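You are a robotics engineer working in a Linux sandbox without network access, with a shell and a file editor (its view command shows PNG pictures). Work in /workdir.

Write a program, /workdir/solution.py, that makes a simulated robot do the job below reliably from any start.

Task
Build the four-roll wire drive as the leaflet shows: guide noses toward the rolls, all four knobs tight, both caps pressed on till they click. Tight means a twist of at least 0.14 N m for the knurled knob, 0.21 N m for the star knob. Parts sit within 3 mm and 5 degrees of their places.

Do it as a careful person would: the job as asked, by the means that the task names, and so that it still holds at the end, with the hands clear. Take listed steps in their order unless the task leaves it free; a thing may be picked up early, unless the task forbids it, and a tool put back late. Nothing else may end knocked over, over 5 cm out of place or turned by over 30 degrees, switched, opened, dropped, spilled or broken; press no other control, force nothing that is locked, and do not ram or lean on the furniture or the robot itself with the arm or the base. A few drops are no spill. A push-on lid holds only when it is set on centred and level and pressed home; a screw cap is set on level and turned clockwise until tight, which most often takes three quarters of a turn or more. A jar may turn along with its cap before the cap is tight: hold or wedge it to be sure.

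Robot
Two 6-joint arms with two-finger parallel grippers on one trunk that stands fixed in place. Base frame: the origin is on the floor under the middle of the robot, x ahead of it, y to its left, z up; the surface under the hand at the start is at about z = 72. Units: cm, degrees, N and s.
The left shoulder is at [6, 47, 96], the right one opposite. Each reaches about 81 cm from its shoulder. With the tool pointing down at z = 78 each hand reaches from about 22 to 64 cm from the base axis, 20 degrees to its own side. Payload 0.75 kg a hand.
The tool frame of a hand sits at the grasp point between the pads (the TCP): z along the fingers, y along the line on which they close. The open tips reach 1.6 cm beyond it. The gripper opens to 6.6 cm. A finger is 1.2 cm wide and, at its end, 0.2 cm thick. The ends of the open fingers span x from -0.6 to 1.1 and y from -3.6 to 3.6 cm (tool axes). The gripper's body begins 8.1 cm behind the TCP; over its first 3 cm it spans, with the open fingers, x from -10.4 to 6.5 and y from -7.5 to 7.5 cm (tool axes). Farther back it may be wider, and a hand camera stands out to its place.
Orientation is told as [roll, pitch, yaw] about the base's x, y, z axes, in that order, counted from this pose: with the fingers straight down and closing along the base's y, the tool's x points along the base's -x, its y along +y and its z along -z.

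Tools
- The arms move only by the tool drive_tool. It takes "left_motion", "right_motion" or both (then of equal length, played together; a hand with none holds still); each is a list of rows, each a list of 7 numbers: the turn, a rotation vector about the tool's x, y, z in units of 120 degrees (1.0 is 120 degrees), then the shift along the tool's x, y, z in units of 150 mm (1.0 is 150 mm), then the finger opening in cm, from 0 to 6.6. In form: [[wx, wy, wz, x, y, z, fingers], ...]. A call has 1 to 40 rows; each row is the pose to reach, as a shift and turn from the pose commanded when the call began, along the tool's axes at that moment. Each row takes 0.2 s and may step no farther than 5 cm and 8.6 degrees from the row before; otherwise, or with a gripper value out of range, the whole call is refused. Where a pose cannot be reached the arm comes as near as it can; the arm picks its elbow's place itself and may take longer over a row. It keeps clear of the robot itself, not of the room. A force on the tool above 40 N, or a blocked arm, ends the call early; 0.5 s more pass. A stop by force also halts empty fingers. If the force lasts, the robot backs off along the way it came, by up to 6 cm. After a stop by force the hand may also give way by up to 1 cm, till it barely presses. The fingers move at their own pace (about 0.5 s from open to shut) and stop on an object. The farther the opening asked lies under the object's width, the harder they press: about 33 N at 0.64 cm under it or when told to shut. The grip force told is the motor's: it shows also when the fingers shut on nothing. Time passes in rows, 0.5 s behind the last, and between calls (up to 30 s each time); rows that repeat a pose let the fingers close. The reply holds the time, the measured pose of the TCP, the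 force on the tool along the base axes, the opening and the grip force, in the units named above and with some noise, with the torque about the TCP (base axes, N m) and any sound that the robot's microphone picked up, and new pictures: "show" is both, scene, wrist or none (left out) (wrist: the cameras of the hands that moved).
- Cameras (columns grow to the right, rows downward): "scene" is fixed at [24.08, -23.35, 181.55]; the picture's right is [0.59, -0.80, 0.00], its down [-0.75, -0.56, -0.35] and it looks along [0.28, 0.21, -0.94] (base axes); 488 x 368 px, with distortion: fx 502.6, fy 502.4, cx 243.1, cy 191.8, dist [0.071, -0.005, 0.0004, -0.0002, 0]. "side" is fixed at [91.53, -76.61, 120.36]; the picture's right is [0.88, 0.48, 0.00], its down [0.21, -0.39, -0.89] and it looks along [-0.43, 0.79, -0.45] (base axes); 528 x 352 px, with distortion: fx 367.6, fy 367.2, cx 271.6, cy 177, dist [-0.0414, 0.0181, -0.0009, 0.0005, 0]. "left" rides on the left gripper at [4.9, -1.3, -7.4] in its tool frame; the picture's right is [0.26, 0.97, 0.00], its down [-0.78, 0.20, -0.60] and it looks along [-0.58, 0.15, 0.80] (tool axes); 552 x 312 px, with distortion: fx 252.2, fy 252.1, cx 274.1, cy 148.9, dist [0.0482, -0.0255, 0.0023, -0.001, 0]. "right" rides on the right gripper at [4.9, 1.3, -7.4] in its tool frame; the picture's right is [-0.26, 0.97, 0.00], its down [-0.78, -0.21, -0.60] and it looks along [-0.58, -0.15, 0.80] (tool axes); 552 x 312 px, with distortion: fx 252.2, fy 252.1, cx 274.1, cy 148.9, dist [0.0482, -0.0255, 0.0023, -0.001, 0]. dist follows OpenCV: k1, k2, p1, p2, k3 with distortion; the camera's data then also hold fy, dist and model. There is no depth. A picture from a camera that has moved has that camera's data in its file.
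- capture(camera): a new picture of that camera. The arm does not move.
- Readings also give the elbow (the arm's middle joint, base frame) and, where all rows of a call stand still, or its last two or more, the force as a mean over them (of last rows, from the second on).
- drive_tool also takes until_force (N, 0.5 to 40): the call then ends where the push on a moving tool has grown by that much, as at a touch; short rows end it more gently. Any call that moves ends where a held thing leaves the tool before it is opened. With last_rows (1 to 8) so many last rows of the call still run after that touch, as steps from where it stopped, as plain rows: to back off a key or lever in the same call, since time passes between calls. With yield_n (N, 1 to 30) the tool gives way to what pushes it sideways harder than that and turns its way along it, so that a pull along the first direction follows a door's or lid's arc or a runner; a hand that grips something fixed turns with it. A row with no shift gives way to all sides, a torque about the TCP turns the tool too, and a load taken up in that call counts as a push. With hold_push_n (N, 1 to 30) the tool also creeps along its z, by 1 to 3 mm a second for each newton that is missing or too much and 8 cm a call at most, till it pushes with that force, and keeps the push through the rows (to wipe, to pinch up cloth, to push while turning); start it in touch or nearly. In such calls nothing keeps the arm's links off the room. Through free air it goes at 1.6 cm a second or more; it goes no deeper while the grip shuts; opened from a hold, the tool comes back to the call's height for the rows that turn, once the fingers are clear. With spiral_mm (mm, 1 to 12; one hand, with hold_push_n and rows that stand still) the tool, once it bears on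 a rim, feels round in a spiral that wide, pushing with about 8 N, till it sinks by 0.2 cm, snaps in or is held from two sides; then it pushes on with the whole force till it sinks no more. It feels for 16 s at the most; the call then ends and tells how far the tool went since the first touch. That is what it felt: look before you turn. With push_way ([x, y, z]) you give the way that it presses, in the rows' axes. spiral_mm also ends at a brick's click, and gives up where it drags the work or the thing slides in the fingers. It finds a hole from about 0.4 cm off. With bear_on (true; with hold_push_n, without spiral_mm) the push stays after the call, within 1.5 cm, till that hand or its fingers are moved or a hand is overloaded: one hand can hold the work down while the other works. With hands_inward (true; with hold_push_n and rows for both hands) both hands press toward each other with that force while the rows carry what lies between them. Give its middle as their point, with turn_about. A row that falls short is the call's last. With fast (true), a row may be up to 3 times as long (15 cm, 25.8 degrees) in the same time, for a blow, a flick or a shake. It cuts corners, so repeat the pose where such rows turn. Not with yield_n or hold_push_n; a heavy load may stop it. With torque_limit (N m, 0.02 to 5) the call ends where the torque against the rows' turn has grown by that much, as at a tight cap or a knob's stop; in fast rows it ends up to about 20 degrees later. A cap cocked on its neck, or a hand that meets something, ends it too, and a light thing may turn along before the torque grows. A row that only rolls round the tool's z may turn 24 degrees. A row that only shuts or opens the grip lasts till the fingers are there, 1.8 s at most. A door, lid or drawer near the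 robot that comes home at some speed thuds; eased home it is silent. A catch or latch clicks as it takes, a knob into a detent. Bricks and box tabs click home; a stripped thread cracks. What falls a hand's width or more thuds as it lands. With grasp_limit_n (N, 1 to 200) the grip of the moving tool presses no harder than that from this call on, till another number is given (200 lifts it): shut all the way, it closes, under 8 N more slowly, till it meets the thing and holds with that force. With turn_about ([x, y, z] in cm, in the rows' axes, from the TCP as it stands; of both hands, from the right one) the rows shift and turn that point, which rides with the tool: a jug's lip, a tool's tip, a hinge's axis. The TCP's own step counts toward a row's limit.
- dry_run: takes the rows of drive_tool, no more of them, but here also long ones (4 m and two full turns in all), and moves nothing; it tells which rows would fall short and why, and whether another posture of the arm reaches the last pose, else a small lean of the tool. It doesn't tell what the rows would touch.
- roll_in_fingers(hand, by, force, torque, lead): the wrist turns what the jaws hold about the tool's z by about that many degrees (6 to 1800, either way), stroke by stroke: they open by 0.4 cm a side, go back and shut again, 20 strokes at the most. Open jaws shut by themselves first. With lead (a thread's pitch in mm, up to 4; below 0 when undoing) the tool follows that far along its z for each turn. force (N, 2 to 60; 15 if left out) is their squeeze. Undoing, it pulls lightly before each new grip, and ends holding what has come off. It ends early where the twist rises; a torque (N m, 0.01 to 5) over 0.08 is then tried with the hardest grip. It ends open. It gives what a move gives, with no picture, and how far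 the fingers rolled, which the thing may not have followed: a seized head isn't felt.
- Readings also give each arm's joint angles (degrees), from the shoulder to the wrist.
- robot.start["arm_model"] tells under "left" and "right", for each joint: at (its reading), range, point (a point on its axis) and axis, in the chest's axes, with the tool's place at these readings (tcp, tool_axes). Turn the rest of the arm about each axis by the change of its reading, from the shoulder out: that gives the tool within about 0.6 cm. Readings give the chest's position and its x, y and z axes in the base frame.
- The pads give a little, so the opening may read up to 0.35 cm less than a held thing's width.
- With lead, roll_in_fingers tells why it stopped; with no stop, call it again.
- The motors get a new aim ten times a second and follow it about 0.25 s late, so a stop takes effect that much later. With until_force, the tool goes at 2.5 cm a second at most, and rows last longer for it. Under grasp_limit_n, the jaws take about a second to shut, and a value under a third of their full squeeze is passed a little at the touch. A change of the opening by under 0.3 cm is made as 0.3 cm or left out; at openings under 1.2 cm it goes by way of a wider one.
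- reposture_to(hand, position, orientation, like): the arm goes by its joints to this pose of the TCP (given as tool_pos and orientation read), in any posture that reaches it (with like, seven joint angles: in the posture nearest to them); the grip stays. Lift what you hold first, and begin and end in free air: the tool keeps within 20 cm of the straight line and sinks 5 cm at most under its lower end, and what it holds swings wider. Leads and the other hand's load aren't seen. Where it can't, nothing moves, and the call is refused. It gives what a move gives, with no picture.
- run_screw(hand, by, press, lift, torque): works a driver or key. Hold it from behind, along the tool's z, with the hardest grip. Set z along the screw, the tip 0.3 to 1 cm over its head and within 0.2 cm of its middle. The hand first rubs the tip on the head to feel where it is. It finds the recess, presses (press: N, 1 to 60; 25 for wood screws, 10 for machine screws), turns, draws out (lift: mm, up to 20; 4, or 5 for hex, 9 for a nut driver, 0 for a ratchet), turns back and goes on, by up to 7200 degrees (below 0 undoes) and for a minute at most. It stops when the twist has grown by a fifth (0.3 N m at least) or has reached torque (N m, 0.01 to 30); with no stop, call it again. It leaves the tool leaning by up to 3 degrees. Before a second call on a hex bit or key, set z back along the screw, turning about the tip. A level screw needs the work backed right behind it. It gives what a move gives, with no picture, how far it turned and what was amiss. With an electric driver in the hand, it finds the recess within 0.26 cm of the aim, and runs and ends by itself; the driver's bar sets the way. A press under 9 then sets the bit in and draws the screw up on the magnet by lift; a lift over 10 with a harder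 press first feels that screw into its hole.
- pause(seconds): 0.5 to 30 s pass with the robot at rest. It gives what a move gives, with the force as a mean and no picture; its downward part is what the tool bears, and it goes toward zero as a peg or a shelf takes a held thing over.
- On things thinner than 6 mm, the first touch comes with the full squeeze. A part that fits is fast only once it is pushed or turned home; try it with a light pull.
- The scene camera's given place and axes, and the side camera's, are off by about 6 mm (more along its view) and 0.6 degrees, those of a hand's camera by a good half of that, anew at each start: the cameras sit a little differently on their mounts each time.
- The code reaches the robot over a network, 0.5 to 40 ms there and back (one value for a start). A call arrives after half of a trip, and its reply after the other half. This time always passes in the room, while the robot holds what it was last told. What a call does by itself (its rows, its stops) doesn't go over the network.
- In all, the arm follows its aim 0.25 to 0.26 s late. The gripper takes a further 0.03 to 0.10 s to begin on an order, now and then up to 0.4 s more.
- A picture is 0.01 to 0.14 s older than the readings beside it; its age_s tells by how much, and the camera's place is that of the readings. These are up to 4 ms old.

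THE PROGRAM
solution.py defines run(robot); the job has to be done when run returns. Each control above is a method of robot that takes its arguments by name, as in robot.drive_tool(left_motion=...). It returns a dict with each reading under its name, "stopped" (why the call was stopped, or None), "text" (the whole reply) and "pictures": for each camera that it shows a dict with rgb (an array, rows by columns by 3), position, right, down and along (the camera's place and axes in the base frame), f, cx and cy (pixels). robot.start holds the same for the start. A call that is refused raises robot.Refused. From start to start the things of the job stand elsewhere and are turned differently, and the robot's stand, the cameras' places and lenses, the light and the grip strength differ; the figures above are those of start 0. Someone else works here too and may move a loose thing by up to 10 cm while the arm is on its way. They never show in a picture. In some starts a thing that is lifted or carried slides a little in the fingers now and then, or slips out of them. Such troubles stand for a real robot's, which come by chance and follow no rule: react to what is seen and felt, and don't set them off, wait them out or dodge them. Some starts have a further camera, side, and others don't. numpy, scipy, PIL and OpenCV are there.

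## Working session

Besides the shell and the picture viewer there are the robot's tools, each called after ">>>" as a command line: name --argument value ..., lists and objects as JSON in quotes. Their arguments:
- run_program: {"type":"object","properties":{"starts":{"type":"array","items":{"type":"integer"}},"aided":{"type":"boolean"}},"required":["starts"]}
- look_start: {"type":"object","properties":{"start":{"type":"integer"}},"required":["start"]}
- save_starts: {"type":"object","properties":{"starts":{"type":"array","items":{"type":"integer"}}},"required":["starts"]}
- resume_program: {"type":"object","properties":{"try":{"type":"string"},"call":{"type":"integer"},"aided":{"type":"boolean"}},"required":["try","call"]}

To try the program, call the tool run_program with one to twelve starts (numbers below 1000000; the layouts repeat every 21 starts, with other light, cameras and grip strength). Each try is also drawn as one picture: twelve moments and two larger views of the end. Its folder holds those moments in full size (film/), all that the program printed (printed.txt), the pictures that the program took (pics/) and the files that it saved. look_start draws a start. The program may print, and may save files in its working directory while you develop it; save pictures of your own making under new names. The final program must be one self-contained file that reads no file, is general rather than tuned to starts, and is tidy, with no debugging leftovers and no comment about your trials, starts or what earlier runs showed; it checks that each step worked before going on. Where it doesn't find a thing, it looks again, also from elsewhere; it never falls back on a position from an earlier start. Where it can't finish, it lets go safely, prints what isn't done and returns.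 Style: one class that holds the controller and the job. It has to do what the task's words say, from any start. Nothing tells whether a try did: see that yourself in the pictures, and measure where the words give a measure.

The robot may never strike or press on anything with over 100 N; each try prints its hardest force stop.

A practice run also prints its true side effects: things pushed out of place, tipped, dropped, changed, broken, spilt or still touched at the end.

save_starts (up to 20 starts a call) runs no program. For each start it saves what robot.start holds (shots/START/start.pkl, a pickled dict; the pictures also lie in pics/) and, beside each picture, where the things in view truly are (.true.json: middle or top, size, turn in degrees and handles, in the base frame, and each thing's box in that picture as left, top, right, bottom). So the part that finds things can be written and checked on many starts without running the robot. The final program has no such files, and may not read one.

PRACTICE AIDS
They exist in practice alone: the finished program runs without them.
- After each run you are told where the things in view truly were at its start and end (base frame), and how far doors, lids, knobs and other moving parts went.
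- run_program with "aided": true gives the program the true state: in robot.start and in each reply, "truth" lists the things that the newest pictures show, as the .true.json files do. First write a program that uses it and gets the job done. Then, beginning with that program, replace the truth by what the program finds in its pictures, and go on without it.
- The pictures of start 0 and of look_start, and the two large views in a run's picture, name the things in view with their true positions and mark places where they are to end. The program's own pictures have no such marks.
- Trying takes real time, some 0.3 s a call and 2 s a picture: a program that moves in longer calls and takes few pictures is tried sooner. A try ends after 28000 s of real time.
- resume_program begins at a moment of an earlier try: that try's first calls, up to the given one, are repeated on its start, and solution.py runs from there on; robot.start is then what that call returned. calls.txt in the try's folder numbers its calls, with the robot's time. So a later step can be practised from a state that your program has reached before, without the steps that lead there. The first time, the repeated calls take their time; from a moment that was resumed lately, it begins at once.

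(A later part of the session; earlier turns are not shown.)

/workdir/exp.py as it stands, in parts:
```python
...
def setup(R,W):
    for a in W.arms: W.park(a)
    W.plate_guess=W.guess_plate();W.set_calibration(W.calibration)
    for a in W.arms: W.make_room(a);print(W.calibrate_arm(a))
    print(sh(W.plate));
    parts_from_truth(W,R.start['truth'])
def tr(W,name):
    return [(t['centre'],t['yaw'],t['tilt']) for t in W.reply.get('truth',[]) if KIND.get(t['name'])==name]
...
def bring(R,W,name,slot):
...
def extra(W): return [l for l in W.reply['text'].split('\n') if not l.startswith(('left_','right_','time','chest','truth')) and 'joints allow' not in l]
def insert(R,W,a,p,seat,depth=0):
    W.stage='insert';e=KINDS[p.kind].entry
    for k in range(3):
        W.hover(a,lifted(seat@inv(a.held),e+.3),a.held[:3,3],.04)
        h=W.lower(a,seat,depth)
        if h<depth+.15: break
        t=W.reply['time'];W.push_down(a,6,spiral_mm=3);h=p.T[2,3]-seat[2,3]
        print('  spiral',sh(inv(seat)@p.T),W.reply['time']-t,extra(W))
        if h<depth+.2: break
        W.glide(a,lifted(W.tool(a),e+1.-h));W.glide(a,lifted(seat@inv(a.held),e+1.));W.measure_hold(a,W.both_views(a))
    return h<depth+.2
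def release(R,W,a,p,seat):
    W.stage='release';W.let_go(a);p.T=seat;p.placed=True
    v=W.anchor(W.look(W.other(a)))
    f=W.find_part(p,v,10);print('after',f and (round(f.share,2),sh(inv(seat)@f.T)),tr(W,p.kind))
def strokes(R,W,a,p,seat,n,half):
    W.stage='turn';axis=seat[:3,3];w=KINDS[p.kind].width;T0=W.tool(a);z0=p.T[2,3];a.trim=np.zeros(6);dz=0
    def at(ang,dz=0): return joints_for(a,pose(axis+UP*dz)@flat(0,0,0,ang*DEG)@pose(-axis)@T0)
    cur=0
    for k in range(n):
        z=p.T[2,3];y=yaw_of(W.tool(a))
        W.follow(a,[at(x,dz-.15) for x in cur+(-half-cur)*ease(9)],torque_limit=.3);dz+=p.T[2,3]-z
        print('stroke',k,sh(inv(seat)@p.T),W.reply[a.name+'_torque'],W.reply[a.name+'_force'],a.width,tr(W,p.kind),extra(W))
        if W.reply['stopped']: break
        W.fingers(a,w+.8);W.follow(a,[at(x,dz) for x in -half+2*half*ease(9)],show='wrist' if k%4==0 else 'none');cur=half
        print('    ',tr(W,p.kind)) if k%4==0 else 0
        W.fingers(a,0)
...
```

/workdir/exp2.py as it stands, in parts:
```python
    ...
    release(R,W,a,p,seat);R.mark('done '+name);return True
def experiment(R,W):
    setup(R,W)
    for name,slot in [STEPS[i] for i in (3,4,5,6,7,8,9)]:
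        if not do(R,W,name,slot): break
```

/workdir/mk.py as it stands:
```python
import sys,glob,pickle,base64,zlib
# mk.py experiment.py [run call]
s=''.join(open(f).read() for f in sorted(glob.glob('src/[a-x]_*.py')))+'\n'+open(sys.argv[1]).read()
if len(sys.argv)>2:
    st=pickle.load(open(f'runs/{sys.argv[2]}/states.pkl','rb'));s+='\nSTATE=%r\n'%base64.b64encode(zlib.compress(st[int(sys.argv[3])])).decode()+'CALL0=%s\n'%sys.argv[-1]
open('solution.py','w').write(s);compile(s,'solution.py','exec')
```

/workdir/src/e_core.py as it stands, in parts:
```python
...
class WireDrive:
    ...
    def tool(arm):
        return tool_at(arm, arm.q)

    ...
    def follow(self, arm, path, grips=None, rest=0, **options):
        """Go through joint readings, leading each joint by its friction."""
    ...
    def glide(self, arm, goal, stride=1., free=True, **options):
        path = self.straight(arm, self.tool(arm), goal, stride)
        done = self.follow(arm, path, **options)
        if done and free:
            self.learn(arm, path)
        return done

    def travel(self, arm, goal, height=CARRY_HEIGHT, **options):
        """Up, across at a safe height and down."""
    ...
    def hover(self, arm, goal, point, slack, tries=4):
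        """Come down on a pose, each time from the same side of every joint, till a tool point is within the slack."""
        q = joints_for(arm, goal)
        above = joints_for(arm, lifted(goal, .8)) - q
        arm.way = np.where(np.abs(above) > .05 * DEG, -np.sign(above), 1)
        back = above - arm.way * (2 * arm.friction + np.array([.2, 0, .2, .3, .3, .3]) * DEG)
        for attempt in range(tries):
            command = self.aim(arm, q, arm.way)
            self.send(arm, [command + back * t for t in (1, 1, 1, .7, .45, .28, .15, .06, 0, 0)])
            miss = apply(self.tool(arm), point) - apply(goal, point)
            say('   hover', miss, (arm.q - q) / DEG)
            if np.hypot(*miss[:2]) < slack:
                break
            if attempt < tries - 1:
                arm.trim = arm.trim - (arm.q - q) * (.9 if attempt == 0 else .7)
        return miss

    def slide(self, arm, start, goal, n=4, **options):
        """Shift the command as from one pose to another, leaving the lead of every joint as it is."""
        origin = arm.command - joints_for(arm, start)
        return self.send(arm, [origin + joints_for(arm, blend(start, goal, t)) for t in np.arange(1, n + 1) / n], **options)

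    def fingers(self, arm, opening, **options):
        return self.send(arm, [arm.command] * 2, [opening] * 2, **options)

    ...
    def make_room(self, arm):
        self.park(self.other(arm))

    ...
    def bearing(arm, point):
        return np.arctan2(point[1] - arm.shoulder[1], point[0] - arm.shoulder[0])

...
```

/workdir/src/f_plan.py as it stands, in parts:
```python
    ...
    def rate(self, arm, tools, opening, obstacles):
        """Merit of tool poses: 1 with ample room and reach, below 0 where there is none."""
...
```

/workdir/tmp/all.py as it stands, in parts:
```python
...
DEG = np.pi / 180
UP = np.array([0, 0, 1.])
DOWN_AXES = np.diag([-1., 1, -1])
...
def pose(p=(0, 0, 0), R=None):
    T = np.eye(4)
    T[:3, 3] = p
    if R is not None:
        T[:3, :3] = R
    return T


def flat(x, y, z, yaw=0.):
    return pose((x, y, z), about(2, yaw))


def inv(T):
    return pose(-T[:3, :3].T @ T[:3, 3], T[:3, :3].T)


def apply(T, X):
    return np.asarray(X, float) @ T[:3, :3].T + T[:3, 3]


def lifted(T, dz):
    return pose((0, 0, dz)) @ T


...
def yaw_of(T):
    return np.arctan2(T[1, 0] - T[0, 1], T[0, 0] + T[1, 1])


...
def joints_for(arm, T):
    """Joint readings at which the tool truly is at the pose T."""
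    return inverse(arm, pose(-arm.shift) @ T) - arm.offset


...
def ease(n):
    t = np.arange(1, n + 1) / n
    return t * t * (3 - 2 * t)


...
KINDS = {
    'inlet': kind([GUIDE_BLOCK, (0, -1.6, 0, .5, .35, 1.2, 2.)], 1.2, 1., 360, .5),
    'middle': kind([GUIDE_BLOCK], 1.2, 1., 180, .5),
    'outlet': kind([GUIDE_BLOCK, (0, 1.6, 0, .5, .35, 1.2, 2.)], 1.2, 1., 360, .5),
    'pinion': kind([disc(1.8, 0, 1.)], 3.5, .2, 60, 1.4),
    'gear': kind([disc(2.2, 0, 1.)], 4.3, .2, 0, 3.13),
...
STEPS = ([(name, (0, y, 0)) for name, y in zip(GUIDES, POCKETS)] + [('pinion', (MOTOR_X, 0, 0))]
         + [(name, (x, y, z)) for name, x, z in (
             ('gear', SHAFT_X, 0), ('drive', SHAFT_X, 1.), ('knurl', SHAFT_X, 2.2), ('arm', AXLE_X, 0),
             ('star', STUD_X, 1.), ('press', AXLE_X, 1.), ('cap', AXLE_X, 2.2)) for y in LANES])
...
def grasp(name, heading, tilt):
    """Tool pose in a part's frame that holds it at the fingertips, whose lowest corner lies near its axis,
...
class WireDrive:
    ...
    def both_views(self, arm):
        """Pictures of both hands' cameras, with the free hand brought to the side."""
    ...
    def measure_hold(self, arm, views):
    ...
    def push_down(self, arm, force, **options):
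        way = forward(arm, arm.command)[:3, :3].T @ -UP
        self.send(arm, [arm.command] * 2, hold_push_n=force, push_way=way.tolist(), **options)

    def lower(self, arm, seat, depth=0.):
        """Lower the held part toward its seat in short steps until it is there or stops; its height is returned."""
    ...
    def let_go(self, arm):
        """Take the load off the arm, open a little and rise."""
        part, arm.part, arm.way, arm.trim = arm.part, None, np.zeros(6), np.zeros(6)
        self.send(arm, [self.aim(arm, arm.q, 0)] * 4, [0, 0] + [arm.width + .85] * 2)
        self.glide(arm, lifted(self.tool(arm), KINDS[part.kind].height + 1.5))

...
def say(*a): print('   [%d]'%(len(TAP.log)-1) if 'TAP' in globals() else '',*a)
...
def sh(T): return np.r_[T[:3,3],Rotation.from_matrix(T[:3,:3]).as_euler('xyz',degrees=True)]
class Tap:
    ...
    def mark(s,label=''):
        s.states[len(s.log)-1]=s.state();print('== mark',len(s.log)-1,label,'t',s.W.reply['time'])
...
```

```bash
cd /workdir && python - <<'E'
s=open('src/e_core.py').read()
s=s.replace("for t in (1, 1, 1, .7, .45, .28, .15, .06, 0, 0)]","for t in (1, 1, .6, .3, 0, 0)]")
s=s.replace("(.9 if attempt == 0 else .7)","1 / (attempt + 1.6)").replace("say('   hover', miss, (arm.q - q) / DEG)","say('   hover', miss)")
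s=s.replace('''        origin = arm.command - joints_for(arm, start)
''','''        q = joints_for(arm, start)
        fresh = np.sign(joints_for(arm, goal) - q) * (arm.way == 0) * (np.abs(joints_for(arm, goal) - q) > .05 * DEG)
        origin, arm.way = arm.command - q + arm.friction * fresh, arm.way + fresh
''')
open('src/e_core.py','w').write(s)
s=open('src/f_plan.py').read()
s+='''
    def plan_strokes(self, part, seat, arms):
        """Arm, tilt and the headings between which the hand can turn a knob on its seat the farthest."""
        obstacles, best = self.obstacles(part), SimpleNamespace(worth=-9)
        for arm in arms:
            headings = self.bearing(arm, seat[:3, 3]) + np.arange(-90, 91, 4) * DEG
            for tilt in np.arange(0, 55, 6) * DEG:
                tools = [pose(seat[:3, 3]) @ grasp(part.kind, heading, tilt)[0] for heading in headings]
                good = np.r_[0, self.rate(arm, tools, KINDS[part.kind].width + .8, obstacles) > .3, 0]
                for first, last in np.flatnonzero(np.diff(good)).reshape(-1, 2):
                    middle, half = (headings[first] + headings[last - 1]) / 2, min((last - 1 - first) * 2, 55) * DEG
                    if half - .15 * tilt > best.worth:
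                        best = SimpleNamespace(worth=half - .15 * tilt, arm=arm, tilt=tilt, middle=middle, half=half)
        return best
'''
open('src/f_plan.py','w').write(s)
s=open('exp.py').read()
a=s.index("def insert");b=s.index("def release")
s=s[:a]+'''def insert(R,W,a,p,seat,depth=0,tol=.17):
    W.stage='insert';e=KINDS[p.kind].entry;point=apply(a.held,(6.76,0,0) if p.kind=='arm' else (0,0,0))
    for k in range(3):
        W.hover(a,lifted(seat@inv(a.held),e+.35),point,.07)
        for j in range(3):
            h=W.lower(a,seat,depth)
            if h<depth+tol: return True
            t=W.reply['time'];W.push_down(a,6,spiral_mm=3);h2=p.T[2,3]-seat[2,3]
            print('  spiral',sh(inv(seat)@p.T),W.reply['time']-t,extra(W),tr(W,p.kind))
            if h2>h-.15: break
        W.both_views(a)
        W.glide(a,lifted(W.tool(a),e+1.-h2));W.glide(a,lifted(seat@inv(a.held),e+1.));W.measure_hold(a,W.both_views(a))
    return False
'''+s[b:]
a=s.index("def strokes");s=s[:a]+'''def report(W,a,p,seat,label): print(label,sh(inv(seat)@W.tool(a)@W.hold),W.reply[a.name+'_torque'],W.reply[a.name+'_force'],a.width,[t for t in tr(W,p.kind) if np.hypot(*(t[0][:2]-seat[:2,3]))<2],extra(W))
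def strokes(R,W,a,p,seat):
    W.stage='turn';axis=seat[:3,3];w=KINDS[p.kind].width;T0=W.tool(a);z=p.T[2,3]-seat[2,3];a.trim=np.zeros(6);W.hold=a.held
    def at(ang,dz=0): return joints_for(a,pose(axis+UP*dz)@flat(0,0,0,ang*DEG)@pose(-axis)@T0)
    W.follow(a,[at(x,-.3) for x in 18*ease(5)]);report(W,a,p,seat,'back')
    W.follow(a,[at(x,-.3) for x in 18-36*ease(8)]);report(W,a,p,seat,'first')
    W.follow(a,[at(-18,d) for d in (.2,.4,.6,.6)]);report(W,a,p,seat,'pull')
    W.follow(a,[at(-18,d) for d in (.3,0,-.2,-.2)]);report(W,a,p,seat,'down')
    W.let_go(a);p.T=seat;p.placed=True
    s=W.plan_strokes(p,seat,W.arms);print('strokes',s.arm.name,s.tilt/DEG,s.middle/DEG,s.half/DEG);a=s.arm;W.make_room(a)
    def at(ang): return pose(axis+UP*max(z,0))@grasp(p.kind,s.middle+ang*s.half,s.tilt)[0]
    W.travel(a,lifted(at(1),2),grips=w+.9);W.glide(a,at(1),.7);W.hold=inv(at(0))@lifted(seat,z)
    n=int(2*s.half/(7*DEG)*1.2)+1
    for k in range(70):
        W.fingers(a,0)
        ok=W.follow(a,[joints_for(a,at(x)) for x in 1-2*ease(n)],torque_limit=.25);z-=2*s.half/(2*np.pi)*.1
        report(W,a,p,seat,'stroke %d'%k)
        if not ok: break
        W.follow(a,[a.q]+[joints_for(a,at(x)) for x in -1+2*ease(n)],grips=w+.9)
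    R.mark('tight')
    W.fingers(a,w+.9);h=(yaw_of(W.tool(a)@pose(R=DOWN_AXES))-s.middle)/s.half
    W.follow(a,[joints_for(a,at(x)) for x in h+(1-h)*ease(n)]);W.fingers(a,0);report(W,a,p,seat,'regrip')
    for d in (1,2,3,4,6,8,10,13,16,20,25,30):
        W.follow(a,[joints_for(a,at(1-d*DEG/s.half))]*2);report(W,a,p,seat,'  step %d'%d)
    a.part=p;a.held=inv(W.tool(a))@seat;W.let_go(a);p.T=seat
def do(R,W,name,slot):
    o=bring(R,W,name,slot)
    if o is None: return True
    a,p,seat=o;W.job=o;R.mark('over '+name)
    if not insert(R,W,a,p,seat,{'knurl':.68,'star':.8,'cap':.5}.get(name,0)): R.mark('stuck '+name);return False
    if name in('knurl','star'): R.mark('on thread');strokes(R,W,a,p,seat);R.mark('done '+name);return True
    if name=='cap':
        W.hold=a.held;W.both_views(a)
        for f in (6,12,18,26):
            W.push_down(a,f);report(W,a,p,seat,'push %d'%f)
    release(R,W,a,p,seat);R.mark('done '+name);return True
'''
open('exp.py','w').write(s)
open('exp2.py','w').write(s+'''def experiment(R,W):
    setup(R,W)
    for name,slot in [STEPS[i] for i in (4,6,8,10,12,14,16)]:
        if not do(R,W,name,slot): break
''')
E
python mk.py exp2.py
```

```text
(no output)
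```

>>> run_program --starts '[4]' --aided true

```text
start 4: the program ran to its end; ended at 1178 s after 474 calls; force stops 0; side effects: none; picture: runs/018_start4/film.png
truly, at the start (base frame, cm): motor pinion middle [38.4, 8.1, 72.5], turned -73.0 degrees; inlet wire guide middle [59.8, 20.9, 73.3], turned -107.0 degrees; middle wire guide middle [48.9, 26.1, 73.3], turned -74.0 degrees; outlet wire guide middle [48.8, 19.8, 73.3], turned -119.0 degrees; drive gear middle [50.4, 13.7, 72.5], turned -109.0 degrees; drive roll middle [42.6, 15.5, 72.6], turned -58.0 degrees; pressure arm middle [43.6, -17.2, 73.5], turned -93.0 degrees; pressure roll middle [44.4, -28.5, 72.6], turned -97.0 degrees; drive gear middle [63.8, 14.0, 72.5], turned -90.0 degrees; drive roll middle [42.8, 21.9, 72.6], turned -90.0 degrees; pressure arm middle [55.0, -22.6, 73.5], turned -84.0 degrees; pressure roll middle [52.1, -30.1, 72.6], turned -101.0 degrees; knurled knob middle [66.3, 20.6, 72.7], turned -80.0 degrees; star knob middle [65.5, -24.9, 73.0], turned -88.0 degrees; axle cap middle [48.0, -38.8, 72.7], turned -99.0 degrees; knurled knob middle [62.1, 28.1, 72.7], turned -98.0 degrees
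truly, at the end (base frame, cm): motor pinion middle [38.4, 8.1, 72.5], turned -73.0 degrees; inlet wire guide middle [59.8, 20.9, 73.3], turned -107.0 degrees; middle wire guide middle [48.9, 26.1, 73.3], turned -74.0 degrees; outlet wire guide middle [48.8, 19.8, 73.3], turned -119.0 degrees; drive gear middle [51.9, -0.9, 78.0], turned -96.0 degrees; drive roll middle [52.0, -0.9, 79.1], turned -139.0 degrees; pressure arm middle [43.6, -17.2, 73.5], turned -93.0 degrees; pressure roll middle [44.4, -28.5, 72.6], turned -97.0 degrees; drive gear middle [63.8, 14.0, 72.5], turned -90.0 degrees; drive roll middle [42.8, 21.9, 72.6], turned -90.0 degrees; pressure arm middle [59.4, -0.9, 79.0], turned -91.0 degrees; pressure roll middle [56.0, -0.8, 79.1], turned 15.0 degrees; knurled knob middle [66.3, 20.6, 72.7], turned -80.0 degrees; star knob middle [62.8, -0.9, 79.7], turned -146.0 degrees; axle cap middle [56.0, -0.8, 80.5], turned 29.0 degrees; knurled knob middle [52.0, -0.9, 80.5], turned -131.0 degrees
bears again, or is held from two sides; the commanded pose is now the measured one []
  spiral [ 0.10 -0.24  0.06 -1.86 -1.44  0.12] 6.7000000000000455 ['the right tool went since the first touch: [0.11, -0.12, -1.26]', 'stopped in row 2 (right hand): it sank and bears again, or is held from two sides; the commanded pose is now the measured one'] [([44.4, -28.5, 72.6], -97.0, 0), ([56.1, -0.9, 79.1], 13.0, 1)]
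   [445]   h -0.30 [ 0.15 -0.27  0.04 -2.06 -1.48  0.23] [-5.6, -4.5, 7.5]
   [448] plate left 0.88 73 [ 0.03  0.08  0.06  0.03 -0.30 -0.06]
after (np.float64(0.77), array([ 0.12, -0.05,  0.02,  0.14,  0.12,  0.18])) [([44.4, -28.5, 72.6], -97.0, 0), ([56.1, -0.8, 79.1], 13.0, 0)]
== mark 448 done press t 1124.6
--- cap right merit 1.00 tilt 29.999999999999996
   [450] first 0.86 42 [ 0.34  0.17  0.01  0.08  0.03 -3.32]
   [451] second 0.84 84 [-0.01 -0.01  0.01 -0.07  0.04  1.03]
   [452]    hover [-0.20 -0.02 -0.19]
   [453]    hover [-0.07  0.02 -0.21]
   [454] hover miss [-0.07  0.02 -0.21] down miss [-0.05  0.05  0.28]
   [455] width 1.67 33.5 [-0.00  0.08  0.23]
   [459] plate left 0.9 101 [-0.01 -0.02 -0.01 -0.13 -0.00 -0.03]
   [459] plate right 0.88 63 [-0.04  0.02 -0.02 -0.06  0.13 -0.01]
   [459] hold 0.92 53 [ 0.01 -0.06 -0.11 -0.81 -0.48 -0.00] [ 0.91 -0.04  2.23]
== mark 459 over cap t 1161.0
   [460]    hover [ 0.03 -0.08  0.15]
   [461]    hover [-0.15 -0.05 -0.31]
   [462]    hover [-0.11  0.14 -0.05]
   [463]    hover [ 0.08  0.04 -0.08]
   [464]   h 0.57 [ 0.05 -0.08  0.69 -0.02  0.20  0.18] [-0.1, 0.5, 0.9]
   [465]   h 0.20 [ 0.08 -0.10  0.22 -0.02  0.20  0.20] [0.9, 0.0, 2.5]
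   [467] plate left 0.9 89 [ 0.00  0.02  0.01 -0.11  0.02  0.03]
   [467] plate right 0.96 54 [-0.02 -0.00 -0.03 -0.03  0.15  0.07]
push 6 [ 0.12 -0.16  0.20 -0.22  0.18  0.20] [-0.17, 0.12, 0.04] [-0.7, -2.4, 8.3] 1.67 [([56.1, -0.7, 80.6], 28.0, 0)] []
push 12 [ 0.13 -0.19  0.20 -0.31  0.08  0.25] [-0.2, 0.13, 0.04] [-3.8, -4.1, 8.3] 1.67 [([56.1, -0.7, 80.6], 28.0, 1)] []
push 18 [ 0.16 -0.30  0.04 -0.81  0.02  0.18] [-0.24, 0.22, 0.03] [-5.9, -6.1, 14.8] 1.67 [([56.1, -0.7, 80.5], 28.0, 5)] ['heard: snap']
push 26 [ 0.21 -0.45 -0.06 -1.30 -0.12  0.24] [-0.19, 0.2, 0.01] [-9.7, -9.8, 17.8] 1.67 [([56.1, -0.6, 80.5], 28.0, 5)] []
   [474] plate left 0.94 76 [-0.03 -0.00 -0.00 -0.09 -0.02 -0.00]
after (np.float64(0.95), array([ 0.16, -0.00,  0.08, -0.00,  0.05, -0.24])) [([56.0, -0.8, 80.5], 29.0, 0)]
== mark 474 done cap t 1177.9
== mark 474 end t 1177.9
```

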